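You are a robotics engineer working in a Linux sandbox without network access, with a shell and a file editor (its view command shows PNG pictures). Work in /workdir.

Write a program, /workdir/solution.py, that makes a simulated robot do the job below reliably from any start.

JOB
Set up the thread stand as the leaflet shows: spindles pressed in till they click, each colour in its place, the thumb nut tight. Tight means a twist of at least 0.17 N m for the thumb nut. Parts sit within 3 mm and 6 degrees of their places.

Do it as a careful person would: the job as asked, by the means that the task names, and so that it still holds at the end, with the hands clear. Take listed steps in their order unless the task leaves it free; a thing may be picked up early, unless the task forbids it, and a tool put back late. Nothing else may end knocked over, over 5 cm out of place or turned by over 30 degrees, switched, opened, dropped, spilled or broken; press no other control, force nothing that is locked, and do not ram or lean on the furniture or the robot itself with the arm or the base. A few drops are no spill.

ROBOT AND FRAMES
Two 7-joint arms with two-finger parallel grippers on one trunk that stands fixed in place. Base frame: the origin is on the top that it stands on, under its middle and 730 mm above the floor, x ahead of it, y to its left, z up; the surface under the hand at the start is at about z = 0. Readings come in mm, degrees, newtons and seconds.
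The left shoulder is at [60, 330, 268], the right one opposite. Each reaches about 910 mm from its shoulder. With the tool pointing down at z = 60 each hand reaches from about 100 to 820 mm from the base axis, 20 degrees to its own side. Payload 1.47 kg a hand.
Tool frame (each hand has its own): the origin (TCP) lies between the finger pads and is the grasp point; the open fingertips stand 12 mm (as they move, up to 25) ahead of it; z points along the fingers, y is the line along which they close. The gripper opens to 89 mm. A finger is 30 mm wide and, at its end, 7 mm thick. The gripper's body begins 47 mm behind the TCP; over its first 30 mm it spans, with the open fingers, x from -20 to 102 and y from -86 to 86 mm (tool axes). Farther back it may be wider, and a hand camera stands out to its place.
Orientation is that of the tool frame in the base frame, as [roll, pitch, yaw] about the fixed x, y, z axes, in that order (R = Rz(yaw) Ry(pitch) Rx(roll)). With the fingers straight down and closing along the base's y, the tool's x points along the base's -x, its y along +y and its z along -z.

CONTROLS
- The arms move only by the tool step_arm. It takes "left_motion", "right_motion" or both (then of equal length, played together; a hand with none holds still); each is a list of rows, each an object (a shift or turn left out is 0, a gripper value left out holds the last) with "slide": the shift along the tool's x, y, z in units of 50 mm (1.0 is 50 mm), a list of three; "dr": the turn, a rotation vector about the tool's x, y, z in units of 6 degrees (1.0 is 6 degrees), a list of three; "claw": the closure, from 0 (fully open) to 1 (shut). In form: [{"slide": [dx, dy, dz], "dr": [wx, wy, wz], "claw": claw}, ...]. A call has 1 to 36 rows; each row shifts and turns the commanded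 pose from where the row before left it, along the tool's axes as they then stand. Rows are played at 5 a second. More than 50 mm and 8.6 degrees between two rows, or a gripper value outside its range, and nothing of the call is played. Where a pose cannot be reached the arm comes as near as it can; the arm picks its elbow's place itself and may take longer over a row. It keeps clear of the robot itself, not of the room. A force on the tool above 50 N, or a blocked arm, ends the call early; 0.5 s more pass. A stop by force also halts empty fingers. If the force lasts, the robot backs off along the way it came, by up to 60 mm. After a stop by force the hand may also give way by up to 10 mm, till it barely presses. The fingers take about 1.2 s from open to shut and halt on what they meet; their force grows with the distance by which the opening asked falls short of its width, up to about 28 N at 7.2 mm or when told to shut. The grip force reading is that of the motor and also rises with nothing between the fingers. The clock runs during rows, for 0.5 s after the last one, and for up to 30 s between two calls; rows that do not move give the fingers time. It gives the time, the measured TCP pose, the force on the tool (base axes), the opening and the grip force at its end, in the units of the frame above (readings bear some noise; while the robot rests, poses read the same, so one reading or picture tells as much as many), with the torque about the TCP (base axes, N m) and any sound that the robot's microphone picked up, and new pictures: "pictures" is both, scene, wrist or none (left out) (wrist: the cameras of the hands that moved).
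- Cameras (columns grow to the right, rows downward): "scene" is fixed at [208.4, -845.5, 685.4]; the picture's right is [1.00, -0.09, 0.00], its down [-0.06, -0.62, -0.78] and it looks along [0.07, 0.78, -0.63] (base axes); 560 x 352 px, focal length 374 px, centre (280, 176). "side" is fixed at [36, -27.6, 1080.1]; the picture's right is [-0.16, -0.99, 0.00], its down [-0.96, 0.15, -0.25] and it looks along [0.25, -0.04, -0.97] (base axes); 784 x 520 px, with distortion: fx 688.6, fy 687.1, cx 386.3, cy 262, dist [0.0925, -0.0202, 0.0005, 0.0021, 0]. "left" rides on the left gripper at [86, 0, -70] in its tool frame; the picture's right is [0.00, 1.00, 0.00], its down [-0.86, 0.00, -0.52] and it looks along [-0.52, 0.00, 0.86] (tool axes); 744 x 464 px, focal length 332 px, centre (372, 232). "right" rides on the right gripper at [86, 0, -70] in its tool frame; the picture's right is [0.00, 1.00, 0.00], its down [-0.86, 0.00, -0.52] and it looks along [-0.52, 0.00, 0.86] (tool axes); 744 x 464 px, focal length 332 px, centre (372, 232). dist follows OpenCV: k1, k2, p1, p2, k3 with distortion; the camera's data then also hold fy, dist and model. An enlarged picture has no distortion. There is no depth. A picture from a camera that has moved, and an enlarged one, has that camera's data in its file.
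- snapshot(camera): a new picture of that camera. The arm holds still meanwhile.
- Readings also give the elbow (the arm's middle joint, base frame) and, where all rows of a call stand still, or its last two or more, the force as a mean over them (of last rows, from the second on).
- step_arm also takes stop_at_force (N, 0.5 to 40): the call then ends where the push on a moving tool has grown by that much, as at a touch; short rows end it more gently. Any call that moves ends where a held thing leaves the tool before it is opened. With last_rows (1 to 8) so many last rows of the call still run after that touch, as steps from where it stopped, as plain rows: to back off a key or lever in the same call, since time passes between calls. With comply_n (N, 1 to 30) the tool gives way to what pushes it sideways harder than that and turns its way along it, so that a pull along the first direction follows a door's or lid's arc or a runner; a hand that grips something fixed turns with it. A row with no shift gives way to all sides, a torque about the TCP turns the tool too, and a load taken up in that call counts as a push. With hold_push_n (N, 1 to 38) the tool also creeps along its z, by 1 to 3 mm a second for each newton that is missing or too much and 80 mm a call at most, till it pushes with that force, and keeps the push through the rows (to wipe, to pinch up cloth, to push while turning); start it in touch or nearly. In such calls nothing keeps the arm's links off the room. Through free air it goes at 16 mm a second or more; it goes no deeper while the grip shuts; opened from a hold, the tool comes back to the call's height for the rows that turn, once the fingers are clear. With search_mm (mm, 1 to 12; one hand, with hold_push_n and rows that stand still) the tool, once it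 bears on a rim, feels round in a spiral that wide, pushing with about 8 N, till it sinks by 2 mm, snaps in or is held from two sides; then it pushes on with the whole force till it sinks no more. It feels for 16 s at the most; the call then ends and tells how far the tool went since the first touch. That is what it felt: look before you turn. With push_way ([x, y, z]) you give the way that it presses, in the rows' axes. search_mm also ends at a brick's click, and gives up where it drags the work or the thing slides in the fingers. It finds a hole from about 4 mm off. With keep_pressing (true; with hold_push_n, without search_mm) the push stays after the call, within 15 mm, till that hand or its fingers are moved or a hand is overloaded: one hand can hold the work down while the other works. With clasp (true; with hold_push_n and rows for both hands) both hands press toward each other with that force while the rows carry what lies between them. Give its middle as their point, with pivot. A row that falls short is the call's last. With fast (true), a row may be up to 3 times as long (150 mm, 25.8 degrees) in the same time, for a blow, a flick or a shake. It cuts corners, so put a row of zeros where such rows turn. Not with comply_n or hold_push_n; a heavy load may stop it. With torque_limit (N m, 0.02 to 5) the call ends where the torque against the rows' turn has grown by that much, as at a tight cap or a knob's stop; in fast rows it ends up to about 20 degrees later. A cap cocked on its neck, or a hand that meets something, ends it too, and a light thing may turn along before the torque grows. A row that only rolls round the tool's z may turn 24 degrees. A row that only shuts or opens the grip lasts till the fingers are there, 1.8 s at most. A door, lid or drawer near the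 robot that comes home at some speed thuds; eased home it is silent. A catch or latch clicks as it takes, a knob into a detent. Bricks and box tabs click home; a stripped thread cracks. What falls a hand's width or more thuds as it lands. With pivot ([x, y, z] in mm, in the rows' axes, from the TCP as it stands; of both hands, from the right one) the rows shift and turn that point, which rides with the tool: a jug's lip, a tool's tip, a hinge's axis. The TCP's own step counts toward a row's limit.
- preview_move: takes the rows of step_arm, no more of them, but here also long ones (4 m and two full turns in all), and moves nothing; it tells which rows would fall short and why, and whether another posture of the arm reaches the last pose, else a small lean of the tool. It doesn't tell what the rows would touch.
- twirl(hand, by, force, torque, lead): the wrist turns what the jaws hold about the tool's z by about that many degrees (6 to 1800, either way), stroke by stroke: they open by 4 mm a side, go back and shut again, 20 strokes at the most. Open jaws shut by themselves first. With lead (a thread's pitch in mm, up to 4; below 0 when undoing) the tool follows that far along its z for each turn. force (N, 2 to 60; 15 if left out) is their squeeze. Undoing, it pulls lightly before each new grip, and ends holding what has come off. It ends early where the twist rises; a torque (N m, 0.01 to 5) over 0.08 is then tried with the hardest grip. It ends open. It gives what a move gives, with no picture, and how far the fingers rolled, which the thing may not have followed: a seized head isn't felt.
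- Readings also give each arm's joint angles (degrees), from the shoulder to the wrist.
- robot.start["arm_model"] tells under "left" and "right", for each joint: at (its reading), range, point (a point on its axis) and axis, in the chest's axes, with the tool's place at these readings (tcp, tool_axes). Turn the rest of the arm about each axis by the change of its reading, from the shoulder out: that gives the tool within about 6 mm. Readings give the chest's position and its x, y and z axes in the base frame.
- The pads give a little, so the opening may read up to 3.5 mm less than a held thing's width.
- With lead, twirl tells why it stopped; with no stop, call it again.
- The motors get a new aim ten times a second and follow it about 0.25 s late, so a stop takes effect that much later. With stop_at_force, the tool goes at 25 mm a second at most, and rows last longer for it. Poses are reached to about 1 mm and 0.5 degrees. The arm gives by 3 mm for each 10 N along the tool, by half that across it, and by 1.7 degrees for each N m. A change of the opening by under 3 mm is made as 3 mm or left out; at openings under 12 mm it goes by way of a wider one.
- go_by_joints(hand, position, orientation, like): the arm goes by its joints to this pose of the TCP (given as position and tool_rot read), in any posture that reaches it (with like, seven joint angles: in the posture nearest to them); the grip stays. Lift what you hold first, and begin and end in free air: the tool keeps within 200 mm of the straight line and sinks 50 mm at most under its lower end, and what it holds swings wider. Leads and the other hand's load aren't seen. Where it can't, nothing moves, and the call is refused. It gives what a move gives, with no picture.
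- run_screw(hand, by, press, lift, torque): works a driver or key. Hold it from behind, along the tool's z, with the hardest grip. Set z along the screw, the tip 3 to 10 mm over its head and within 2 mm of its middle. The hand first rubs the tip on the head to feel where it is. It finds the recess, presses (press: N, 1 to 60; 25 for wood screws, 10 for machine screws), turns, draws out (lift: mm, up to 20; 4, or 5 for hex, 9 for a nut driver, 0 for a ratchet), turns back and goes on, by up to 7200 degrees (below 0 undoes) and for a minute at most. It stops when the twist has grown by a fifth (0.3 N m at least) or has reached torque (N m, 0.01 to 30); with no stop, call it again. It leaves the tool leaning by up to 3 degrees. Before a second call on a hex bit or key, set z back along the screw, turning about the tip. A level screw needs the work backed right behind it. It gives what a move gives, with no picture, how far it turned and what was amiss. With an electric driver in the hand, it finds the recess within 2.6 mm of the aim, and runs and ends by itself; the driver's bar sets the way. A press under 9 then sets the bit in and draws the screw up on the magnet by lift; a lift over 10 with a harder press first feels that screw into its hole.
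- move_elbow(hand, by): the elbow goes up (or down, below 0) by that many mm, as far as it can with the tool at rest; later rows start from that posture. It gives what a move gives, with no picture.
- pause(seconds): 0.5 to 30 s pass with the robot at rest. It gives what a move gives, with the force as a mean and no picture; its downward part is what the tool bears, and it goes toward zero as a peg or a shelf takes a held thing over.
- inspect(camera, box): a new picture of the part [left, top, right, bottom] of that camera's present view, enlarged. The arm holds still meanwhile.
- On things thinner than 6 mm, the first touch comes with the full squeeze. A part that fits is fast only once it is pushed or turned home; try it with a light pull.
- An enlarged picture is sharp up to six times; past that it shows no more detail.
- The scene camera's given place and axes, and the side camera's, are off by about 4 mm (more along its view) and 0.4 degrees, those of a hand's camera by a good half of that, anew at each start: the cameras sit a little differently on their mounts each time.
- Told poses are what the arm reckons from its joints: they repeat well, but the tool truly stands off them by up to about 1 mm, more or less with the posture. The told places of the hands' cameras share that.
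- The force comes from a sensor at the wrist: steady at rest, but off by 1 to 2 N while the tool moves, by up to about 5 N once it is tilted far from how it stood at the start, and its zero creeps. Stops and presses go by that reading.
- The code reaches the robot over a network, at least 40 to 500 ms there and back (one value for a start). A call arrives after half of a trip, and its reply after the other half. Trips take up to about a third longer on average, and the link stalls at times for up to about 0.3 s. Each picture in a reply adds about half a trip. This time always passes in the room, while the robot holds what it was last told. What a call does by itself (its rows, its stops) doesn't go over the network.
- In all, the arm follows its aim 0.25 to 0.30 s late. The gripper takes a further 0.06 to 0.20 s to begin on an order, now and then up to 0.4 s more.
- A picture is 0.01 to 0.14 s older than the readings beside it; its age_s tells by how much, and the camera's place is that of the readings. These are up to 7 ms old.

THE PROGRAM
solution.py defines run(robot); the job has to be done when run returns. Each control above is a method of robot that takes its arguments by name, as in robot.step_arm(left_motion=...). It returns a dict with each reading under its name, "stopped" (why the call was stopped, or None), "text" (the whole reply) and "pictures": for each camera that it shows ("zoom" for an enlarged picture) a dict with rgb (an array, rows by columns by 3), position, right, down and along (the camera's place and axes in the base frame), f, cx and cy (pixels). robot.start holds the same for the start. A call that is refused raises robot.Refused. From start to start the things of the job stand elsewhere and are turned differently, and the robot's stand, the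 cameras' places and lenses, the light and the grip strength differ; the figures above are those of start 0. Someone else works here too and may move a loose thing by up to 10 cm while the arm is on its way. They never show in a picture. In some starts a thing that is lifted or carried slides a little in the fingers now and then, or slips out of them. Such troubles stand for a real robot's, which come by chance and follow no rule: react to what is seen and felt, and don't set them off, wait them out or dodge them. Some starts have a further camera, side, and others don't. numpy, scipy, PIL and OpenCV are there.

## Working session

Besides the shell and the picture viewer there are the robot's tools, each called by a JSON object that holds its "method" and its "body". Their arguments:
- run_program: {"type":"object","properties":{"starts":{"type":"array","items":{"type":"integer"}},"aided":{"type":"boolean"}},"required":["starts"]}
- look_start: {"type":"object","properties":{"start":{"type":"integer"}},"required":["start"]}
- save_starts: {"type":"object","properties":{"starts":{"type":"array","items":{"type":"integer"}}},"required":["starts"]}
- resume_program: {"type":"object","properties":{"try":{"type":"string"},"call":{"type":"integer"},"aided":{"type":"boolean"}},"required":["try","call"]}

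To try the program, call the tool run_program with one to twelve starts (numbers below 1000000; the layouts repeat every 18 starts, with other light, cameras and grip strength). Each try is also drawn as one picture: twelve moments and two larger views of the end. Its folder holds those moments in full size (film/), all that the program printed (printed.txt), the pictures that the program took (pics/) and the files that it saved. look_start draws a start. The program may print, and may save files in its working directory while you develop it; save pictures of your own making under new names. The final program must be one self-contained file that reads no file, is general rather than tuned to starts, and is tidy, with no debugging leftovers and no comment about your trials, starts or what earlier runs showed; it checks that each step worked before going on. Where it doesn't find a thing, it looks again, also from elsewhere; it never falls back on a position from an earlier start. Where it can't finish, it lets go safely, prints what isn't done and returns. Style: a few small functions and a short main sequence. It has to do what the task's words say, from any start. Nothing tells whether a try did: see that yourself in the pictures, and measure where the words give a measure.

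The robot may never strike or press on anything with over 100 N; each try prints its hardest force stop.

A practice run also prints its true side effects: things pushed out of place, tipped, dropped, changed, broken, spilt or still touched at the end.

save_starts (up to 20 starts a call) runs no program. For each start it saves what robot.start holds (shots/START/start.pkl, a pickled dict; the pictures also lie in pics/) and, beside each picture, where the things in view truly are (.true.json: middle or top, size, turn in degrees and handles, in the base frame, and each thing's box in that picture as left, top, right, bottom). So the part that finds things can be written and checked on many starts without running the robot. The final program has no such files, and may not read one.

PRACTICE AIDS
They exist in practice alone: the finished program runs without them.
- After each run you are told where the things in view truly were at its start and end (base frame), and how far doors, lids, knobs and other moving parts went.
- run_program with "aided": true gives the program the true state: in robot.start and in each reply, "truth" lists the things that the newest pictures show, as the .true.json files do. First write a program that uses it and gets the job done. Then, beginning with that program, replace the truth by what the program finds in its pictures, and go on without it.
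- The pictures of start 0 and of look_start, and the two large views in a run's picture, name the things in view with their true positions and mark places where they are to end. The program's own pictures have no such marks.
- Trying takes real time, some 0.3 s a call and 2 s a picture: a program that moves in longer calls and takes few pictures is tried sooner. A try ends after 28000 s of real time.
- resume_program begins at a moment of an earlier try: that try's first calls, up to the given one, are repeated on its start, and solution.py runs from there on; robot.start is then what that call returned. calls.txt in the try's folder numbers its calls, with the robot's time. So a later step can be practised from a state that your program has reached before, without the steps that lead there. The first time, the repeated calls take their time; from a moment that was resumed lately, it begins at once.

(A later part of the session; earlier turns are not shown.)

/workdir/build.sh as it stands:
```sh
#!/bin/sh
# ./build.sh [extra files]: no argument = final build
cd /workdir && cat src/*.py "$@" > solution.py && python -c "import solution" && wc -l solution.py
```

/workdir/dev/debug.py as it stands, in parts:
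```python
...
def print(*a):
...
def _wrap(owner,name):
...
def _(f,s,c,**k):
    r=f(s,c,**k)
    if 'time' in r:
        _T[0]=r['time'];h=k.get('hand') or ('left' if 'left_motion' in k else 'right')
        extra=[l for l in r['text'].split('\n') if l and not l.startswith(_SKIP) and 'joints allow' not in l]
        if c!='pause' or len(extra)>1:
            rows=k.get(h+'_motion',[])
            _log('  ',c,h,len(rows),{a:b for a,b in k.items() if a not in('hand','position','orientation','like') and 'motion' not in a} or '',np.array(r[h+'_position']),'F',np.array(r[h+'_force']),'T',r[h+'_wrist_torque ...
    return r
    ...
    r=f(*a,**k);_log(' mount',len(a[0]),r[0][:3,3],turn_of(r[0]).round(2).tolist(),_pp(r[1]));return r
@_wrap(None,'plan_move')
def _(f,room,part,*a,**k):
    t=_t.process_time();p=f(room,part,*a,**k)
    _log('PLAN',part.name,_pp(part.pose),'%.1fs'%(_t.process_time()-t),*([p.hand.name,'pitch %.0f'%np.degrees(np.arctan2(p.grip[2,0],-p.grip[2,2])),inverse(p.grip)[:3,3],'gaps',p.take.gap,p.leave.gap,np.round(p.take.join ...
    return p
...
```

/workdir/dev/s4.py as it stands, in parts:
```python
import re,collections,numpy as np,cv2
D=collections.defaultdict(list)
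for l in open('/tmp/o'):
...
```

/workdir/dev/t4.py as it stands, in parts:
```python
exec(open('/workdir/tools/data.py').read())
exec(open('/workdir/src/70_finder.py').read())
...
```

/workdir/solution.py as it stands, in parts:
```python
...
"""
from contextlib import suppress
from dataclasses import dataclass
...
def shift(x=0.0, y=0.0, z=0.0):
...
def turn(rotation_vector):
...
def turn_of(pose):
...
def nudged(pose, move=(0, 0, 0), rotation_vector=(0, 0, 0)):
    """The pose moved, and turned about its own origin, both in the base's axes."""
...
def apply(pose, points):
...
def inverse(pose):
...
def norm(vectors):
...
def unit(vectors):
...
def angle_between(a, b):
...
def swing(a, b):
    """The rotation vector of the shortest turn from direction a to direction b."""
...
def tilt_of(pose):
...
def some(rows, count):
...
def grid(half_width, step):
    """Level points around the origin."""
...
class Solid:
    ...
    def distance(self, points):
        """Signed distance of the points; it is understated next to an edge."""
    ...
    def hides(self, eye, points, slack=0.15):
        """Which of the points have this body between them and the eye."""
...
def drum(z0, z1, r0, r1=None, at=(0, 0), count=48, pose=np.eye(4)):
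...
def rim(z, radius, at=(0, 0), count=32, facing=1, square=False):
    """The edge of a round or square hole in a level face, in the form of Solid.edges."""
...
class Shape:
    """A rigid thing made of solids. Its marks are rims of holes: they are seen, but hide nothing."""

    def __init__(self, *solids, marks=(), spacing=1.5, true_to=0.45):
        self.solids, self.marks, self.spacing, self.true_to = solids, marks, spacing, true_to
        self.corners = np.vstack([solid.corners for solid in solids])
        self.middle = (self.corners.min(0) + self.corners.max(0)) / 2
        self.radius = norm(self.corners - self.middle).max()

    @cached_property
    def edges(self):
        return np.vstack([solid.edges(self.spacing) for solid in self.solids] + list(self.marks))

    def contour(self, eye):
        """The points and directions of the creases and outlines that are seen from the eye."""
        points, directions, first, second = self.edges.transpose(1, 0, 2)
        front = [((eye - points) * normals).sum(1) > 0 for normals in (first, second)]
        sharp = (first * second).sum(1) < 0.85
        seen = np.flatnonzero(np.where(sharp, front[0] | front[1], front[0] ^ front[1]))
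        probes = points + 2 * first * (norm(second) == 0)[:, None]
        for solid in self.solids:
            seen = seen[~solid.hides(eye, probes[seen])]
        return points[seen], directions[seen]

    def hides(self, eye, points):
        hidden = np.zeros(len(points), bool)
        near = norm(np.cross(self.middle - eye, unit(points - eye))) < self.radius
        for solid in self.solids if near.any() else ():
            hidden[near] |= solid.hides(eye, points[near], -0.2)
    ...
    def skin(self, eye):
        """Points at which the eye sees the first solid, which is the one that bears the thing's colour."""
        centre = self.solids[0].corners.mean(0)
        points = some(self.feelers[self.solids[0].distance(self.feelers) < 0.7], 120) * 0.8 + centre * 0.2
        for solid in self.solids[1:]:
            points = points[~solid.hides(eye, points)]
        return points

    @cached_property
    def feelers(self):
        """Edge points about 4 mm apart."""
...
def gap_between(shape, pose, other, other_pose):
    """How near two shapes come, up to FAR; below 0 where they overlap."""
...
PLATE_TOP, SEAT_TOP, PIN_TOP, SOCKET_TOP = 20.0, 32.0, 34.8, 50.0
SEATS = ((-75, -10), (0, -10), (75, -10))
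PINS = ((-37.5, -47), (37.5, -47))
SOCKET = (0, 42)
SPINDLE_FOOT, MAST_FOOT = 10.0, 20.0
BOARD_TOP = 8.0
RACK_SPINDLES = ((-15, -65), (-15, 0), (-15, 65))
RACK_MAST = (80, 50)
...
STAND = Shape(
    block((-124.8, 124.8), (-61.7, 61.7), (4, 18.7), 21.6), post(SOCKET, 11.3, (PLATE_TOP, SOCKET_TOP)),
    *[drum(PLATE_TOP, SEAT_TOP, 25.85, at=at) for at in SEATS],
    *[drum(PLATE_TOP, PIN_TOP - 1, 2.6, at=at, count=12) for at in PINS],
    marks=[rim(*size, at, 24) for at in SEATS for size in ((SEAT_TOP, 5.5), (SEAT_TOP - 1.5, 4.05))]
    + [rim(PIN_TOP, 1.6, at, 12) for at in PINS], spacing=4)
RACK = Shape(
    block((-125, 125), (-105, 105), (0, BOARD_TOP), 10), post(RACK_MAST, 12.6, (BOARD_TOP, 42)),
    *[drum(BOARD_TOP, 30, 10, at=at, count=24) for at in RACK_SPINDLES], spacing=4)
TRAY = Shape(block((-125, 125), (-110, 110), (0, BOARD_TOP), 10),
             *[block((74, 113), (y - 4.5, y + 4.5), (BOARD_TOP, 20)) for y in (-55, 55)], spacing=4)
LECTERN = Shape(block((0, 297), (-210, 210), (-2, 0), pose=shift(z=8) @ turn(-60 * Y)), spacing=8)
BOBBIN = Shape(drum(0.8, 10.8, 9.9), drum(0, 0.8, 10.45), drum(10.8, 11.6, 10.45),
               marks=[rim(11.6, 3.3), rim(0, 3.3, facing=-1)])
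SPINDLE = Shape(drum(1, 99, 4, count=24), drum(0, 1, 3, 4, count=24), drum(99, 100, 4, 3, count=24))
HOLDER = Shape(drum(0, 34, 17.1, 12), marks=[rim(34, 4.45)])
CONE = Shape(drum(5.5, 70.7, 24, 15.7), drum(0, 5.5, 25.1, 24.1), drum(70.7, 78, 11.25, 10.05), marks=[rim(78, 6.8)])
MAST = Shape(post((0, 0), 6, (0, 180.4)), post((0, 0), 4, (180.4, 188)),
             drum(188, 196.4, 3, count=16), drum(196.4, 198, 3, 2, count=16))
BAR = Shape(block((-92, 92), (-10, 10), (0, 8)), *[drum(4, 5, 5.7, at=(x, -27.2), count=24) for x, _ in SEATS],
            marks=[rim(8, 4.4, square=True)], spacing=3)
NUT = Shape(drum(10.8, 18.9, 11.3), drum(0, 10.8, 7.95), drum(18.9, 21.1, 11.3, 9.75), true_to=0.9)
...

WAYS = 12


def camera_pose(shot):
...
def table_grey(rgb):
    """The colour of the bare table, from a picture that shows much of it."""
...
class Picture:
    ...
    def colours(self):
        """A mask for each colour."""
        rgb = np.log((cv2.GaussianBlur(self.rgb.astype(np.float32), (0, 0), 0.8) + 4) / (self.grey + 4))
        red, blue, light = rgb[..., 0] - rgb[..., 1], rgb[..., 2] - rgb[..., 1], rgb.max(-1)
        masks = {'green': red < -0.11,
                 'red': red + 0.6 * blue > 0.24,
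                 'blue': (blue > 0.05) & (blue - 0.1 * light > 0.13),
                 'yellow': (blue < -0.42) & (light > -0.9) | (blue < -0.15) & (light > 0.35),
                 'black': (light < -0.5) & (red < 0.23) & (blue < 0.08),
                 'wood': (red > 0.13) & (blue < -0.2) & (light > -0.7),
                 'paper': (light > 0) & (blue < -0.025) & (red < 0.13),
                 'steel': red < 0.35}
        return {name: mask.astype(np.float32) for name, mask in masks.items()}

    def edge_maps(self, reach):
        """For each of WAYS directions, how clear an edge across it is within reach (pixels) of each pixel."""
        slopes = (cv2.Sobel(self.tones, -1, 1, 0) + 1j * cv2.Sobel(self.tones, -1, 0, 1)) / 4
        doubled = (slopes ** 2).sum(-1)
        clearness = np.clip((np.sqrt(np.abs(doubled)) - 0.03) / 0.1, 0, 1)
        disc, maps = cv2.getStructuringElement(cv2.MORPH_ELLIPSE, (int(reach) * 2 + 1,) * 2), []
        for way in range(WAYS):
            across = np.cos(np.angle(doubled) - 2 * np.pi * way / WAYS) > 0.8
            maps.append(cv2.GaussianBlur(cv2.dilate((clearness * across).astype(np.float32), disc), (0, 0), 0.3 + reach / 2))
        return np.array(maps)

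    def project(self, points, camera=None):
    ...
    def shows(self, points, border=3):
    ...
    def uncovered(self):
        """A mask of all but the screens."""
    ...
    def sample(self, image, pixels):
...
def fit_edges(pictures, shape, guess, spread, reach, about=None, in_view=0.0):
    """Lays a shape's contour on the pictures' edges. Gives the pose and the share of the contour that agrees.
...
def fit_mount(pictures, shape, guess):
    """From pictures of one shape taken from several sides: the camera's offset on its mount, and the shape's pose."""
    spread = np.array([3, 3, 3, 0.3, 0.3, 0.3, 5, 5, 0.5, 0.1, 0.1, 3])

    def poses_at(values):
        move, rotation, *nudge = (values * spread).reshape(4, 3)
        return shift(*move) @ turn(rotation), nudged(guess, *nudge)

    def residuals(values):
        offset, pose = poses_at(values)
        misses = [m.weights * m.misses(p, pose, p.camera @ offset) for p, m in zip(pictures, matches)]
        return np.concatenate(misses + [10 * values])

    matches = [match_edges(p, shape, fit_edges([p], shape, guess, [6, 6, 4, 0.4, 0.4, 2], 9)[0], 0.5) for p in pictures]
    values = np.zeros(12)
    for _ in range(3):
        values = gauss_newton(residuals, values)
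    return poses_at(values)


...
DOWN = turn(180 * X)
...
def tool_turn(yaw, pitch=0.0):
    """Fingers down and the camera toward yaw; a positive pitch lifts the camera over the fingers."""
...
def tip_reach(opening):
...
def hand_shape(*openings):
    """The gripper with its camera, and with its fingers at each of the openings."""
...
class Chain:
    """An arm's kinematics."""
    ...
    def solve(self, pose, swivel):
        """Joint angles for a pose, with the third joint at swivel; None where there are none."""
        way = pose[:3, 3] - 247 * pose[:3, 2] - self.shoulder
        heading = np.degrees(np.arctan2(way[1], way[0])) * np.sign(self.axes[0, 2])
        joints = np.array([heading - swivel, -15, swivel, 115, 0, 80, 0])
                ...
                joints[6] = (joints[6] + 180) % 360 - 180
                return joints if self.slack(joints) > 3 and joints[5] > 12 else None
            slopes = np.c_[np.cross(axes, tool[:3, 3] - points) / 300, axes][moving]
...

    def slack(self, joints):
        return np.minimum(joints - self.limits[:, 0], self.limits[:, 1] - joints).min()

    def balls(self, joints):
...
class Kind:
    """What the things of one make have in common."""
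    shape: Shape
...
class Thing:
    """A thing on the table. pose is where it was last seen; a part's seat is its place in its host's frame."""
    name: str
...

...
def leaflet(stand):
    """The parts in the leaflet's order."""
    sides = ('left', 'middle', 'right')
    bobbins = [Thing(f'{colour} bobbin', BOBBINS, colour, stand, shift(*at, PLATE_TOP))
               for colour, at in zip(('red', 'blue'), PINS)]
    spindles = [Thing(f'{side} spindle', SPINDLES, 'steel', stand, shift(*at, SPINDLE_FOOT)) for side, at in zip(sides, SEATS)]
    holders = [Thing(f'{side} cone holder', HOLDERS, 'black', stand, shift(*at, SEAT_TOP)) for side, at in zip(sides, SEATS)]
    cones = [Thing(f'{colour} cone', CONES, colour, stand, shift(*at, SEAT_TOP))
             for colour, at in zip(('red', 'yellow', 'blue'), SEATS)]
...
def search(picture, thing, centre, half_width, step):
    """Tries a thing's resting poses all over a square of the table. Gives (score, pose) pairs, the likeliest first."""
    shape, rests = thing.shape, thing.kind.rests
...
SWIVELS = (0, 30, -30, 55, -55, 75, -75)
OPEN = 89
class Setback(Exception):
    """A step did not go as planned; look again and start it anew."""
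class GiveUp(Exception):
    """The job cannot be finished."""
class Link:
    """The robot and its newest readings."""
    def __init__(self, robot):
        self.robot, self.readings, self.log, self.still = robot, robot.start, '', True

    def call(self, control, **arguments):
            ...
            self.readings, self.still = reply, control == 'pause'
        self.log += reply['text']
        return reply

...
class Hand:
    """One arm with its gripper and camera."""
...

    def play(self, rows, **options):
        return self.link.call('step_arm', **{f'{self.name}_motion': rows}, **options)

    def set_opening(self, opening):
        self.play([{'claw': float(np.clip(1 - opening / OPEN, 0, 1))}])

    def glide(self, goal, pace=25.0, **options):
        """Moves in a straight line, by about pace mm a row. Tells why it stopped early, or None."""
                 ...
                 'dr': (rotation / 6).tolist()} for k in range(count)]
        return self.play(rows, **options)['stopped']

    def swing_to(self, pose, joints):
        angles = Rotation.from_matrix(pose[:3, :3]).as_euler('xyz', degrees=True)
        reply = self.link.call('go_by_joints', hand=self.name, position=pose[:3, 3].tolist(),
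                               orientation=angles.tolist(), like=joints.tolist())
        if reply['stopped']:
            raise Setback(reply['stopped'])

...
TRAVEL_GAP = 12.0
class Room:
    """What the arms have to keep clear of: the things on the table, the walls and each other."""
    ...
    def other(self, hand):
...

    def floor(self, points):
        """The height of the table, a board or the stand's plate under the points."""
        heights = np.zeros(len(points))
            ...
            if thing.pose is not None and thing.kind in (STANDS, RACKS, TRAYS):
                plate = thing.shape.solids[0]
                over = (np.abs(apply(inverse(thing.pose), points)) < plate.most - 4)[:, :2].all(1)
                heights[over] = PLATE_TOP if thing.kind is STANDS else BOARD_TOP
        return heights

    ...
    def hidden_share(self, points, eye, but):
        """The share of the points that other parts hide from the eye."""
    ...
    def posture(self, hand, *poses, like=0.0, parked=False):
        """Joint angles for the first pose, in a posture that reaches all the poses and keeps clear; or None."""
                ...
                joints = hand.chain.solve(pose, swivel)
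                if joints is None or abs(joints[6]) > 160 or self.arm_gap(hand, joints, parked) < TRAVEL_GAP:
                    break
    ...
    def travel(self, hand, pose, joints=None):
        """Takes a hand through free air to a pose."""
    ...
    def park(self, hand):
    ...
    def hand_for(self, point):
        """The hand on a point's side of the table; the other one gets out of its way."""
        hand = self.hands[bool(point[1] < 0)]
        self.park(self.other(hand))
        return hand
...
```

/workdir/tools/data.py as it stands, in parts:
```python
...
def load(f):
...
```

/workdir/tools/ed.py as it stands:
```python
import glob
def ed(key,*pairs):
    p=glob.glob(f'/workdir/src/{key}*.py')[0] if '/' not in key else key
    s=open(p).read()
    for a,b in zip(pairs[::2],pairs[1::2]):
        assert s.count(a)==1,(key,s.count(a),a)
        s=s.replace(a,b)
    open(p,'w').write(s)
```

{"method": "run_program", "body": {"starts": [26,34,33], "aided": true}}

```text
start 26: the program ran to its end; ended at 277 s after 94 calls; force stops 0; side effects: none; picture: runs/008_start26/film.png
truly, at the start (base frame, mm): thread stand base middle [311.0, 24.0, 25.0], turned 3.0 degrees; cone holder middle [351.0, 375.0, 25.0], turned -7.0 degrees; red thread cone middle [311.0, -258.0, 47.0], turned -165.0 degrees; cone holder middle [267.0, 220.0, 25.0], turned 53.0 degrees; yellow thread cone middle [290.0, -359.0, 47.0], turned -60.0 degrees; cone holder middle [368.0, 171.0, 21.0], turned 91.0 degrees; blue thread cone middle [355.0, -183.0, 47.0], turned -76.0 degrees; red bobbin middle [222.0, -357.0, 14.0], turned -113.0 degrees; blue bobbin middle [246.0, -185.0, 14.0], turned 146.0 degrees; mast middle [405.0, 340.0, 107.0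], turned -90.0 degrees; thread guide bar middle [425.0, -272.0, 25.0], turned -89.0 degrees; spindle middle [310.0, 355.0, 58.0], turned -90.0 degrees; spindle middle [310.0, 290.0, 58.0], turned -90.0 degrees; spindle middle [310.0, 225.0, 58.0], turned -90.0 degrees; thumb nut middle [366.0, 232.0, 19.0], turned 8.0 degrees; leaflet middle [580.0, 15.0, 133.0], turned -90.0 degrees
truly, at the end (base frame, mm): thread stand base middle [311.0, 24.0, 25.0], turned 3.0 degrees; cone holder middle [351.0, 375.0, 25.0], turned -7.0 degrees; red thread cone middle [311.0, -258.0, 47.0], turned -165.0 degrees; cone holder middle [267.0, 220.0, 25.0], turned 53.0 degrees; yellow thread cone middle [373.0, -344.0, 47.0], turned -57.0 degrees; cone holder middle [368.0, 171.0, 21.0], turned 91.0 degrees; blue thread cone middle [355.0, -183.0, 47.0], turned -76.0 degrees; red bobbin middle [222.0, -357.0, 14.0], turned -113.0 degrees; blue bobbin middle [246.0, -185.0, 14.0], turned 146.0 degrees; mast middle [405.0, 340.0, 107.0], turned -90.0 degrees; thread guide bar middle [425.0, -272.0, 25.0], turned -89.0 degrees; spindle middle [310.0, 355.0, 58.0], turned -90.0 degrees; spindle middle [310.0, 290.0, 58.0], turned -90.0 degrees; spindle middle [310.0, 225.0, 58.0], turned -90.0 degrees; thumb nut middle [366.0, 232.0, 19.0], turned 8.0 degrees; parts board middle [325.0, 290.0, 21.0], turned -90.0 degrees

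start 34: the program ran to its end; ended at 263 s after 94 calls; force stops 0; side effects: none; picture: runs/008_start34/film.png
truly, at the start (base frame, mm): thread stand base middle [267.0, 6.0, 25.0], turned 27.0 degrees; cone holder middle [399.0, 237.0, 25.0], turned 177.0 degrees; red thread cone middle [350.0, -276.0, 47.0], turned -98.0 degrees; cone holder middle [235.0, 240.0, 21.0], turned -163.0 degrees; yellow thread cone middle [373.0, -360.0, 47.0], turned -94.0 degrees; cone holder middle [468.0, 170.0, 21.0], turned 26.0 degrees; blue thread cone middle [346.0, -181.0, 47.0], turned -52.0 degrees; red bobbin middle [288.0, -341.0, 14.0], turned -14.0 degrees; blue bobbin middle [232.0, -223.0, 10.0], turned 87.0 degrees; mast middle [455.0, 340.0, 107.0], turned -90.0 degrees; thread guide bar middle [449.0, -290.0, 25.0], turned -98.0 degrees; spindle middle [360.0, 355.0, 58.0], turned -90.0 degrees; spindle middle [360.0, 290.0, 58.0], turned -90.0 degrees; spindle middle [360.0, 225.0, 58.0], turned -90.0 degrees; thumb nut middle [424.0, 382.0, 19.0], turned -91.0 degrees; parts board middle [375.0, 290.0, 21.0], turned -90.0 degrees
truly, at the end (base frame, mm): thread stand base middle [267.0, 6.0, 25.0], turned 27.0 degrees; cone holder middle [399.0, 237.0, 25.0], turned 177.0 degrees; red thread cone middle [350.0, -276.0, 47.0], turned -98.0 degrees; cone holder middle [235.0, 240.0, 21.0], turned -163.0 degrees; yellow thread cone middle [373.0, -360.0, 47.0], turned -94.0 degrees; cone holder middle [468.0, 170.0, 21.0], turned 26.0 degrees; blue thread cone middle [346.0, -181.0, 47.0], turned -52.0 degrees; red bobbin middle [288.0, -341.0, 14.0], turned -14.0 degrees; blue bobbin middle [232.0, -223.0, 10.0], turned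 87.0 degrees; mast middle [455.0, 340.0, 107.0], turned -90.0 degrees; thread guide bar middle [449.0, -290.0, 25.0], turned -98.0 degrees; spindle middle [360.0, 355.0, 58.0], turned -90.0 degrees; spindle middle [360.0, 290.0, 58.0], turned -90.0 degrees; spindle middle [360.0, 225.0, 58.0], turned -90.0 degrees; thumb nut middle [424.0, 382.0, 19.0], turned -91.0 degrees; parts board middle [375.0, 290.0, 21.0], turned -90.0 degrees

start 33: the program ran to its end; ended at 300 s after 94 calls; force stops 0; side effects: none; picture: runs/008_start33/film.png
truly, at the start (base frame, mm): thread stand base middle [282.0, 14.0, 25.0], turned 179.0 degrees; cone holder middle [271.0, 236.0, 25.0], turned -30.0 degrees; red thread cone middle [337.0, -128.0, 47.0], turned 176.0 degrees; cone holder middle [462.0, 423.0, 22.0], turned -165.0 degrees; yellow thread cone middle [188.0, -303.0, 44.0], turned -6.0 degrees; cone holder middle [185.0, 411.0, 21.0], turned -124.0 degrees; blue thread cone middle [250.0, -124.0, 47.0], turned -145.0 degrees; red bobbin middle [464.0, -186.0, 6.0], turned 11.0 degrees; blue bobbin middle [346.0, -259.0, 14.0], turned -86.0 degrees; mast middle [405.0, 390.0, 107.0], turned -90.0 degrees; thread guide bar middle [410.0, -210.0, 25.0], turned -90.0 degrees; spindle middle [310.0, 405.0, 58.0], turned -90.0 degrees; spindle middle [310.0, 340.0, 58.0], turned -90.0 degrees; spindle middle [310.0, 275.0, 58.0], turned -90.0 degrees; thumb nut middle [441.0, 258.0, 19.0], turned 108.0 degrees; leaflet middle [580.0, 65.0, 133.0], turned -90.0 degrees
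truly, at the end (base frame, mm): thread stand base middle [282.0, 14.0, 25.0], turned 179.0 degrees; cone holder middle [271.0, 236.0, 25.0], turned -30.0 degrees; red thread cone middle [337.0, -128.0, 47.0], turned 176.0 degrees; cone holder middle [462.0, 423.0, 22.0], turned -165.0 degrees; yellow thread cone middle [188.0, -303.0, 44.0], turned -6.0 degrees; cone holder middle [185.0, 411.0, 21.0], turned -124.0 degrees; blue thread cone middle [250.0, -124.0, 47.0], turned -145.0 degrees; red bobbin middle [464.0, -186.0, 6.0], turned 11.0 degrees; blue bobbin middle [346.0, -259.0, 14.0], turned -86.0 degrees; mast middle [405.0, 390.0, 107.0], turned -90.0 degrees; thread guide bar middle [410.0, -210.0, 25.0], turned -90.0 degrees; spindle middle [310.0, 405.0, 58.0], turned -90.0 degrees; spindle middle [310.0, 340.0, 58.0], turned -90.0 degrees; spindle middle [310.0, 275.0, 58.0], turned -90.0 degrees; thumb nut middle [441.0, 258.0, 19.0], turned 108.0 degrees; parts board middle [325.0, 340.0, 21.0], turned -90.0 degrees
```

```bash
cd /workdir && cat runs/008*/log.txt | sort -t, -k4,4n | awk 'NR>30 || /NO|PARK/' | cut -c1-110
```

```text
[20, -48, 55, 161, 3, 75, 129] gap 30 ok [-0. -1.  0.  0.  0. -0. -0.]
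[30, -49, 30, 161, 14, 79, 115] gap 30 ok [-1. -0.  1. -0.  0.  0. -0.]
[41, -33, 0, 161, 17, 81, -157] gap 19 ok [ 1.  0. -1.  0. -0. -0.  1.]
[44, -36, -30, 161, 21, 62, -111] gap 30 ok [ 0. -0. -0.  0. -0. -0.  0.]
[-17, -60, 55, 162, 28, 67, -79] gap 30 ok [ 2.  2. -2.  0. -2. -1.  2.]
[-22, -64, 55, 162, 25, 82, -154] gap 30 ok [ 4.  4. -3.  1. -4. -2.  4.]
[-24, -40, 0, 162, -21, 73, -21] gap 30 ok [ 1.  0. -0. -0. -0.  0.  0.]
[86, -30, 0, 162, -25, 75, 154] gap 30 ok [-4. -0.  4.  0.  1. -1. -2.]
[-17, -59, -55, 163, -16, 63, -95] gap 30 ok [ 0. -0. -0.  0. -0. -0.  0.]
[67, -40, 0, 163, -20, 77, 147] gap 30 ok [-3.  0.  2.  0.  1. -1. -1.]
[-52, -53, 30, 164, 22, 73, -127] gap 30 ok [ 4.  2. -4.  0. -3. -1.  3.]
[1, -39, 30, 164, -2, 87, 149] gap 19 ok [-1. -0.  1.  0.  0.  0. -1.]
[101, -49, -30, 164, -28, 66, 78] gap 30 ok [ 0.  0.  0. -0.  0. -0.  0.]
[12, -50, -30, 164, -21, 73, 139] gap 30 ok [-1.  1.  1.  0.  1. -1. -1.]
[15, -44, 30, 164, 12, 68, 130] gap 30 ok [-1. -0.  1. -0.  1.  0. -1.]
[2, -26, -55, 164, 24, 75, -132] gap 30 ok [ 0.  0. -0. -0.  0.  0. -0.]
[32, -39, -30, 164, -1, 55, 52] gap 30 ok [-2.  1.  2.  0.  2.  0. -1.]
[99, -75, -55, 164, -63, 87, -6] gap 30 ok [-3.  4.  2.  0.  2. -5. -2.]
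[-17, -35, -30, 165, 22, 58, -127] gap 30 ok [-0.  0.  0. -0.  0.  0.  0.]
[-19, -16, 0, 165, 38, 87, -153] gap 30 ok [-0.  0. -0.  0.  0.  0.  0.]
[-19, -61, -55, 165, -31, 63, -81] gap 30 ok [-0.  1.  0. -0.  1. -0. -0.]
[-25, -43, -30, 165, -12, 58, -76] gap 30 ok [ 0. -0. -0. -0. -0.  0.  0.]
[-33, -47, 0, 165, -4, 77, -89] gap 30 ok [ 2. -0. -2.  0. -1. -0.  1.]
[-36, -51, 0, 165, 3, 80, -6] gap 30 ok [ 1. -0. -1.  0. -0. -0.  0.]
[-37, -39, 0, 165, -6, 60, -121] gap 30 ok [-2.  0.  2. -0.  1. -0. -1.]
[-67, -32, -30, 165, 23, 76, -139] gap 30 ok [ 2. -1. -3.  0. -1. -1.  1.]
[21, -46, 30, 165, 13, 65, 62] gap 30 ok [-0. -0.  0.  0.  0.  0. -0.]
[29, -29, -55, 165, 27, 73, -158] gap 30 ok [ 0. -0. -0.  0. -0. -0.  0.]
[53, -41, -30, 165, 4, 58, -103] gap 30 ok [-1.  1.  1. -0.  1.  0. -1.]
[6, -58, 55, 165, 13, 77, 112] gap 19 ok [ 0.  0. -0.  0. -0. -0.  0.]
[69, -54, -30, 165, -19, 71, -31] gap 30 ok [-2.  1.  2.  0.  2. -1. -2.]
[76, -57, -30, 165, -33, 85, 118] gap 17 ok [-2.  1.  2.  0.  1. -1. -1.]
[-153, -85, 55, 166, 74, 119, 8] gap 12 ok [ 4.  6. -1.  0. -2. -7.  2.]
[-26, -58, 30, 166, 27, 75, -33] gap 30 ok [-1. -0.  1. -0.  1.  0. -1.]
[-34, -45, 55, 166, -7, 65, 106] gap 30 ok [ 0.  0. -0.  0. -0. -0.  0.]
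[-51, -45, 30, 166, -3, 84, 144] gap 18 ok [-0. -0.  0.  0.  0. -0. -0.]
[-54, -49, 30, 166, 19, 64, -14] gap 30 ok [ 2.  1. -3.  0. -2. -1.  2.]
[45, -39, 0, 166, -23, 82, 151] gap 30 ok [-3. -0.  3.  0.  1. -1. -2.]
[47, -44, 30, 166, -14, 76, 121] gap 30 ok [-1. -0.  1.  0.  1. -0. -0.]
[-1, -30, 0, 167, -43, 75, 139] gap 30 ok [-2. -0.  2.  0.  1. -1. -0.]
[-26, -74, -55, 167, -32, 83, 141] gap 25 ok [-2.  2.  1.  0.  1. -1. -2.]
[-49, -41, 0, 167, 39, 76, 60] gap 30 ok [ 1.  0. -1.  0. -0. -0.  0.]
[-54, -41, 0, 167, -13, 58, -97] gap 30 ok [-1. -0.  1.  0.  1. -0. -1.]
[0, -89, -55, 167, -59, 90, 136] gap 23 ok [-4.  4.  1.  1.  2. -5. -3.]
[118, -53, -30, 167, -41, 88, -32] gap 25 ok [-4.  1.  4.  0.  2. -2. -2.]
[38, -52, -30, 167, -16, 69, 19] gap 30 ok [-2.  1.  2.  0.  2. -0. -2.]
[39, -42, 0, 167, 13, 62, -149] gap 30 ok [ 2. -0. -2.  0. -1. -0.  1.]
[61, -40, 0, 167, -12, 53, 94] gap 30 ok [ 2.  0. -2. -0. -1.  0.  1.]
[-63, -33, -30, 168, 30, 68, -122] gap 30 ok [ 2. -0. -2.  0. -1. -1.  1.]
[33, -45, 0, 168, -3, 59, 139] gap 30 ok [-2. -0.  2.  0.  2. -0. -2.]
[48, -54, 0, 168, 9, 73, -105] gap 30 ok [ 1.  0. -0. -0. -1. -0.  1.]
[60, -21, 0, 168, -37, 92, 149] gap 17 ok [-3. -0.  3.  0.  0. -1. -1.]
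[90, -73, -55, 168, -30, 72, -30] gap 30 ok [-2.  3.  2.  0.  3. -1. -2.]
[-30, -46, 30, 169, 54, 90, -136] gap 13 ok [ 4.  1. -4.  0. -2. -2.  2.]
[-44, -58, 30, 169, 3, 71, 107] gap 23 ok [-1. -0.  1.  0.  1.  0. -1.]
[-52, -56, 0, 169, -11, 75, -40] gap 30 ok [-0. -0.  0.  0.  0. -0. -1.]
[55, -64, -30, 169, -24, 72, -40] gap 30 ok [-2.  1.  2.  0.  2. -1. -1.]
[98, -60, -30, 169, -30, 86, 6] gap 30 ok [-3.  1.  3.  0.  2. -2. -3.]
[-13, -51, -30, 170, -23, 54, 84] gap 30 ok [ 1. -0. -1. -0. -1.  0.  1.]
[-59, -54, 30, 170, 19, 63, -69] gap 30 ok [ 3.  1. -3.  0. -3. -1.  2.]
[-8, -93, -55, 170, -57, 89, -56] gap 14 ok [-1.  0. -0. -0.  0. -0. -1.]
[33, -55, 0, 170, -10, 76, 86] gap 30 ok [-2. -0.  2.  0.  1. -0. -1.]
[47, -50, 30, 170, -8, 61, -61] gap 30 ok [ 1.  0. -1.  0. -1.  0.  1.]
[63, -59, 0, 170, -5, 75, 33] gap 30 ok [-2.  0.  2.  0.  2. -0. -1.]
[73, -59, -30, 170, -17, 71, -40] gap 30 ok [-2.  1.  2.  0.  2. -1. -1.]
[76, -56, -30, 170, -12, 58, -68] gap 30 ok [-1.  0.  2.  0.  1. -0. -1.]
[-37, -58, -30, 171, -31, 62, -27] gap 30 ok [-1. -0.  0.  0.  0. -0. -0.]
[-59, -54, 0, 171, -9, 58, 87] gap 30 ok [-0.  0.  0.  0.  0. -0. -0.]
[-61, -44, 0, 171, 40, 63, -108] gap 30 ok [ 1.  0. -1. -0. -0. -0.  0.]
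[-72, -54, -30, 171, 0, 77, -136] gap 17 ok [ 0.  0. -0.  0. -0. -0.  0.]
[0, -45, 0, 171, -23, 51, -46] gap 30 ok [ 0. -0. -0.  0. -0. -0.  0.]
[31, -60, 30, 171, 29, 69, 84] gap 30 ok [-0.  0.  0. -0.  0.  0.  0.]
[69, -62, 30, 171, 2, 81, 127] gap 18 ok [-2. -1.  2.  0.  2.  0. -2.]
[-111, -66, 30, 172, 41, 79, -96] gap 21 ok [ 3.  1. -2.  0. -2. -2.  2.]
[-15, -63, -30, 172, -30, 57, -22] gap 30 ok [ 0. -0. -0. -0. -0.  0.  0.]
[-35, -77, 75, 172, 18, 70, 80] gap 18 NO go_by_joints was refused: it found no way there; nothing mov
[-52, -51, 30, 172, 15, 48, 84] gap 30 ok [ 1.  0. -1. -0. -1.  0.  1.]
[-61, -43, 55, 172, -22, 62, 119] gap 30 NO go_by_joints was refused: it found no way there; nothing mov
[36, -57, 0, 172, 12, 76, -99] gap 30 ok [ 1. -0. -0.  0. -0. -0.  0.]
[6, -71, 30, 172, 23, 85, 7] gap 30 ok [ 0.  0. -0. -0. -0. -0.  0.]
[66, -30, 0, 172, -40, 85, 155] gap 30 ok [-1. -0.  1.  0.  0. -0. -1.]
[66, -59, 0, 172, -10, 76, 73] gap 30 ok [-2.  0.  2.  0.  2. -0. -2.]
[-19, -46, 0, 173, -35, 75, 157] gap 30 ok [-2.  0.  2.  0.  1. -1. -1.]
[-38, -73, 0, 173, -2, 85, -59] gap 27 ok [ 1. -0. -0. -0. -0.  0.  1.]
[-4, -59, -30, 173, -8, 67, 87] gap 30 ok [ 1. -0. -1.  0. -1.  0.  1.]
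[-80, -42, -30, 173, 37, 65, -100] gap 30 ok [ 2. -1. -2.  0. -1. -1.  1.]
[15, -82, -55, 173, -26, 75, 124] gap 19 ok [-3.  3.  3.  1.  4. -2. -4.]
[25, -64, 0, 173, -3, 72, 12] gap 30 ok [-1. -0.  1.  0.  1.  0. -0.]
[3, -79, -30, 173, -31, 94, 7] gap 14 ok [-2.  1.  1.  0.  1. -1. -1.]
[-18, -48, 0, 174, 38, 81, -123] gap 17 ok [-0.  0.  0. -0.  0.  0. -0.]
[-43, -62, 0, 174, 7, 81, 56] gap 30 ok [ 0. -0. -0.  0. -0. -0.  0.]
[-65, -51, 0, 174, 3, 50, -114] gap 30 ok [ 2. -0. -3.  0. -3. -0.  2.]
[-13, -68, 0, 175, 3, 79, 22] gap 30 ok [-0. -1.  0.  0.  0.  0.  0.]
[-25, -61, 0, 175, 4, 62, 124] gap 30 ok [-1.  1.  1. -0.  1.  0. -1.]
[-75, -71, 30, 175, 39, 67, -30] gap 26 ok [-1. -0.  1.  0.  1.  1. -1.]
[-16, -58, -30, 176, -3, 52, -143] gap 30 ok [ 1. -0. -1. -0. -1.  0.  1.]
[-30, -74, 75, 176, 32, 51, 102] gap 30 NO go_by_joints was refused: it found no way there; nothing mov
[-49, -82, -55, 176, -20, 70, -77] gap 19 ok [-0.  1.  0. -0.  1. -0. -0.]
[-6, -56, 0, 176, 29, 65, -67] gap 30 ok [-1.  0.  0.  0.  0.  0. -1.]
[-63, -61, 0, 176, -5, 58, -15] gap 30 ok [ 1.  0. -1.  0. -1. -0.  1.]
[16, -78, 30, 176, 35, 79, -132] gap 26 ok [ 3.  1. -2.  0. -2. -2.  2.]
[-22, -85, 30, 177, 28, 93, 4] gap 13 NO go_by_joints was refused: it found no way there; nothing mov
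[-39, -72, 0, 177, -10, 78, -75] gap 26 ok [ 1. -0. -2.  0. -1.  0.  1.]
[-61, -45, -30, 177, 47, 58, -127] gap 30 NO go_by_joints was refused: it found no way there; nothing mov
[-8, -62, 0, 177, 1, 62, -41] gap 30 ok [ 1.  0. -1. -0. -1. -0.  1.]
```

```bash
cd /workdir && cat > src/45_kinds.py <<'E'


# ------------------------------------------------------------------ the things and their places

ROUND = 24
PLAY = 8
PITCHES = (0, 15, -15, 30, -30, 45, -45, 60, -60, 75, 90, -90, -120, -135, 150)


@dataclass
class Grip:
    """The tool's pose in a part's frame, the width between the pads, and how awkward that hold is."""
    tool: np.ndarray
    width: int
    cost: float = 0.0

    @property
    def pitch(self):
        return angle_between(self.tool[:3, 2], -Z)


@dataclass(eq=False)
class Kind:
    """What the things of one make have in common."""
    shape: Shape
    step: float             # the spacing of the places at which it is sought
    tilts: tuple = (0,)     # the tilts at which it may come to rest
    levels: tuple = (4,)    # about how high its support may be
    faces: float = 180      # how far it may be turned away from the robot
    turns: int = 1          # in how many turns about its axis it is the same
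    flips: bool = False     # whether either end may be up
    heights: tuple = ()     # points on its axis that may be gripped
    bites: tuple = ()       # where such a point may lie on the pads: aside from their middle, and in from their tips
    entry: float = 0        # how far it slides on or into its host
    steepest: float = 95    # the greatest pitch of a grip with which it is put in its place
    topples: float = 0      # let go at a smaller tilt than this it ends up standing; 0 if it cannot stand

    def resting(self, attitude, spot):
        """The pose with that attitude, its middle over the spot and its lowest point level with it."""
        pose = attitude @ shift(*-self.shape.middle)
        return nudged(pose, spot - Z * apply(pose, self.shape.corners)[:, 2].min())

    @cached_property
    def rests(self):
        """Its resting poses over the origin."""
        poses = []
        for tilt, level in product(self.tilts, self.levels):
            sweep = np.sin(np.radians(tilt)) if self.turns == ROUND else 1
            count = 1 + int(sweep * self.faces / 45 * self.shape.radius / self.step)
            poses += [self.resting(turn(yaw * Z) @ turn(tilt * X), level * Z)
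                      for yaw in np.linspace(-self.faces, self.faces, count, endpoint=False)]
        return poses

    def alike(self, pose):
        """The poses that come to the same as this one."""
        if self.turns == ROUND:
            pose = pose @ turn(-Z * np.degrees(np.arctan2(pose[2, 0], pose[2, 1])))
        ends = [np.eye(4), shift(*2 * self.shape.middle) @ DOWN][:1 + self.flips]
        return np.array([pose @ end @ turn(Z * 360 * k / self.turns) for end in ends for k in range(self.turns)])

    @cached_property
    def grips(self):
        grips, along = [], np.arange(-30, 31)
        for pitch, height, (aside, bite), side in product(PITCHES, self.heights, self.bites, (1, -1)):
            sine, cosine = np.sin(np.radians(pitch)), np.cos(np.radians(pitch))
            on_pad = (np.abs(side * aside + along * sine) <= 15) & (bite + along * cosine >= 0) | (along == 0)
            girths = self.shape.girths(height + along[on_pad])
            width = round(girths.max())
            cost = 0.4 * (self.heights.index(height) + self.bites.index((aside, bite))) + 12 / (girths > 0).sum()
            for yaw in (0, 180)[:1 + (self.turns == 1)] if aside or side > 0 else ():
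                tool = shift(z=height) @ tool_turn(yaw, pitch) @ shift(-side * aside, 0, bite - tip_reach(width))
                if gap_between(hand_shape(width + PLAY), tool, self.shape, np.eye(4)) > 1:
                    grips.append(Grip(tool, width, cost))
        return grips


STANDS = Kind(STAND, 8)
RACKS = Kind(RACK, 8, levels=(0,))
TRAYS = Kind(TRAY, 8, levels=(0,), faces=90)
LECTERNS = Kind(LECTERN, 8, levels=(7,), faces=20)
BOBBINS = Kind(BOBBIN, 2, (0, 30, 60, 90), (4, 24), turns=ROUND, flips=True,
               heights=(6, 8), bites=((0, 4), (7, 4), (12, 3)), entry=15, steepest=50, topples=35)
SPINDLES = Kind(SPINDLE, 3, (90, 70), (4, 24), turns=ROUND, flips=True,
                heights=(85, 93, 70, 50), bites=((0, 13), (0, 2.8), (10, 1.6)), entry=12)
HOLDERS = Kind(HOLDER, 3, (0, 20, 70, 98, 125, 180), (4, 24), turns=ROUND,
               heights=(26, 17), bites=((0, 8), (7, 8), (10, 5)), entry=88, steepest=50, topples=22)
CONES = Kind(CONE, 4, (0, 16, 45, 75, 98, 115), (4, 24), turns=ROUND,
             heights=(60, 45), bites=((0, 8), (10, 5)), entry=88, topples=12)
MASTS = Kind(MAST, 4, (90, 70, 110), (4, 24), turns=4, heights=(160, 130, 100), bites=((0, 18), (0, 4.5), (10, 3.3)), entry=30)
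BARS = Kind(BAR, 5, levels=(4, 20), heights=(4,), bites=((25, 2.8), (45, 2.8)), entry=18, steepest=35, topples=5)
NUTS = Kind(NUT, 2, (0, 25, 75, 100, 155, 180), (4, 24), turns=ROUND,
            heights=(15,), bites=((0, 6), (10, 3)), entry=10, steepest=6, topples=18)


@dataclass(eq=False)
class Thing:
    """A thing on the table."""
    name: str
    kind: Kind
    colour: str
    host: object = None     # the thing that a part goes on
    seat: object = None     # its place in the host's frame
    pose: object = None     # where it was last seen
    hint: object = None     # while it is lost: the pose about which to seek it
    done: bool = False

    @property
    def lost(self):
        return self.pose is None or self.hint is not None

    @property
    def shape(self):
        return self.kind.shape

    @property
    def middle(self):
        return apply(self.pose, self.shape.middle)

    @property
    def corners(self):
        return apply(self.pose, self.shape.corners)

    @property
    def place(self):
        return self.host.pose @ self.seat


def leaflet(stand):
    """The parts in the leaflet's order."""
    sides = ('left', 'middle', 'right')
    bobbins = [Thing(f'{colour} bobbin', BOBBINS, colour, stand, shift(*at, PLATE_TOP))
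               for colour, at in zip(('red', 'blue'), PINS)]
    spindles = [Thing(f'{side} spindle', SPINDLES, 'steel', stand, shift(*at, PLATE_TOP)) for side, at in zip(sides, SEATS)]
    holders = [Thing(f'{side} cone holder', HOLDERS, 'black', stand, shift(*at, SEAT_TOP)) for side, at in zip(sides, SEATS)]
    cones = [Thing(f'{colour} cone', CONES, colour, stand, shift(*at, SEAT_TOP))
             for colour, at in zip(('red', 'yellow', 'blue'), SEATS)]
    mast = Thing('mast', MASTS, 'steel', stand, shift(*SOCKET, PLATE_TOP))
    bar = Thing('guide bar', BARS, 'black', mast, shift(z=180.4))
    return [*bobbins, *spindles, *holders, *cones, mast, bar, Thing('thumb nut', NUTS, 'yellow', mast, shift(z=188.4))]
E
cat > src/47_search.py <<'E'


def search(picture, thing, centre, half_width, step):
    """Tries a thing's resting poses all over a square of the table. Gives (score, pose) pairs, the likeliest first."""
    def cells(points):
        pixels = np.clip(picture.project(points) + 1.5, 0, picture.size + 1).astype(int)
        return pixels[..., 1], pixels[..., 0]

    shape, rests, scale = thing.shape, thing.kind.rests, picture.scale(centre)
    mask = picture.colours[thing.colour] * picture.uncovered()
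    to_colour = np.pad(cv2.distanceTransform((mask == 0).astype(np.uint8), cv2.DIST_L2, 3), 1, mode='edge') / scale
    edges = np.pad(picture.edge_maps(0.5 * step * scale), ((0, 0), (1, 1), (1, 1)), constant_values=0.4)
    mask, found, offsets = np.pad(mask, 1, constant_values=0.6), [], grid(min(10 * step, half_width), step)
    for tile, rest in product(grid(half_width + 10 * step, 21 * step) + centre * (X + Y), rests):
        pose = shift(*tile) @ rest
        spots = offsets[to_colour[cells(apply(pose, shape.middle) + offsets)] < 11]
        if len(spots):
            eye = apply(inverse(pose), picture.eye)
            skin = apply(pose, some(shape.skin(eye), 30))
            shares = mask[cells(skin + spots[:, None])].sum(1) / max(len(skin), 3)
            spots, shares = spots[shares > 0.3], shares[shares > 0.3]
        if len(spots):
            points, directions = (some(rows, 100) for rows in shape.contour(eye))
            along = picture.project(apply(pose, points + 0.1 * directions)) - picture.project(apply(pose, points))
            ways = np.round(np.arctan2(along[:, 0], -along[:, 1]) * WAYS / np.pi).astype(int) % WAYS
            scores = edges[(ways, *cells(apply(pose, points) + spots[:, None]))].mean(1) * np.sqrt(shares)
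            found.append((scores.max(), nudged(pose, spots[scores.argmax()])))
    return sorted(found, key=lambda pair: -pair[0])
E
cat > src/70_finder.py <<'E'


# ------------------------------------------------------------------ finding things

AGREES = 0.55
LEVEL = (5, 5, 0.5, 0.2, 0.2, 3)
TABLE_TILES = [np.array([x, y, BOARD_TOP]) for x in (170, 340, 510) for y in range(-500, 401, 180)]


def colour_share(picture, thing, pose):
    skin = apply(pose, thing.shape.skin(apply(inverse(pose), picture.eye)))
    skin = skin[picture.shows(skin)]
    return picture.sample(picture.colours[thing.colour], picture.project(skin)).sum() / max(len(skin), 4) if len(skin) else 0


def share_in_view(picture, shape, pose):
    return picture.shows(apply(pose, shape.contour(apply(inverse(pose), picture.eye))[0])).mean()


def best_fit(pictures, shape, guesses, spread, reaches, **options):
    return max((fit_edges(pictures, shape, guess, spread, reach, **options) for guess, reach in product(guesses, reaches)),
               key=lambda fit: fit[1])


class Finder:
    """Keeps the things' poses up to date from the hand cameras' pictures."""

    def __init__(self, room):
        self.room = room

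    def look(self, hand, points=None, border=8.0, at=None):
        """A picture in which all that is known counts as a screen, save the thing looked at."""
        screens = [(thing.shape, thing.pose) for thing in self.room.things if not thing.lost and thing is not at]
        return hand.look(points, border, screens + self.room.fixtures[1:])

    def view(self, hand, point, side=0, pitch=0, distance=290):
        """Aims a hand's camera at a point, from about that side of the line from the shoulder. Tells whether it could."""
        heading = np.degrees(np.arctan2(*(point - hand.chain.shoulder)[1::-1]))
        for farther, less, aside in product((0, 50, 110), (0, 15, -25, 30, -50), (0, -25, 25, -50, 50)):
            tool = tool_turn(heading + side + aside, pitch - less)
            tool[:3, 3] = point - apply(tool @ hand.mount, Z * (distance + farther))
            if self.room.gap(hand_shape(OPEN), tool) > 2 * TRAVEL_GAP:
                with suppress(Setback):
                    self.room.travel(hand, tool)
                    if not hand.load:
                        hand.set_opening(OPEN)
                    return True
        return False

    def calibrate(self, hand, stand):
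        """Finds how the camera truly sits on the hand, from views of the stand. Tells whether that worked."""
        pictures = []
        for side, pitch in ((-100, 0), (0, 25), (20, -15), (100, 0)):
            if self.view(hand, stand.middle, side, pitch):
                pictures.append(self.look(hand, stand.middle, 100, at=stand))
                if fit_edges(pictures[-1:], stand.shape, stand.pose, LOOSE, 9)[1] < AGREES:
                    stand.hint = stand.pose
                    return False
        offset, stand.pose = fit_mount(pictures, stand.shape, stand.pose)
        hand.mount = hand.mount @ offset
        return True

    def settled(self, thing, pose, eye):
        """The pose moved along the line of sight until the thing rests on what is under it."""
        shape = thing.shape
        if np.radians(tilt_of(pose)) * np.ptp(shape.corners[:, 0]) < 3:
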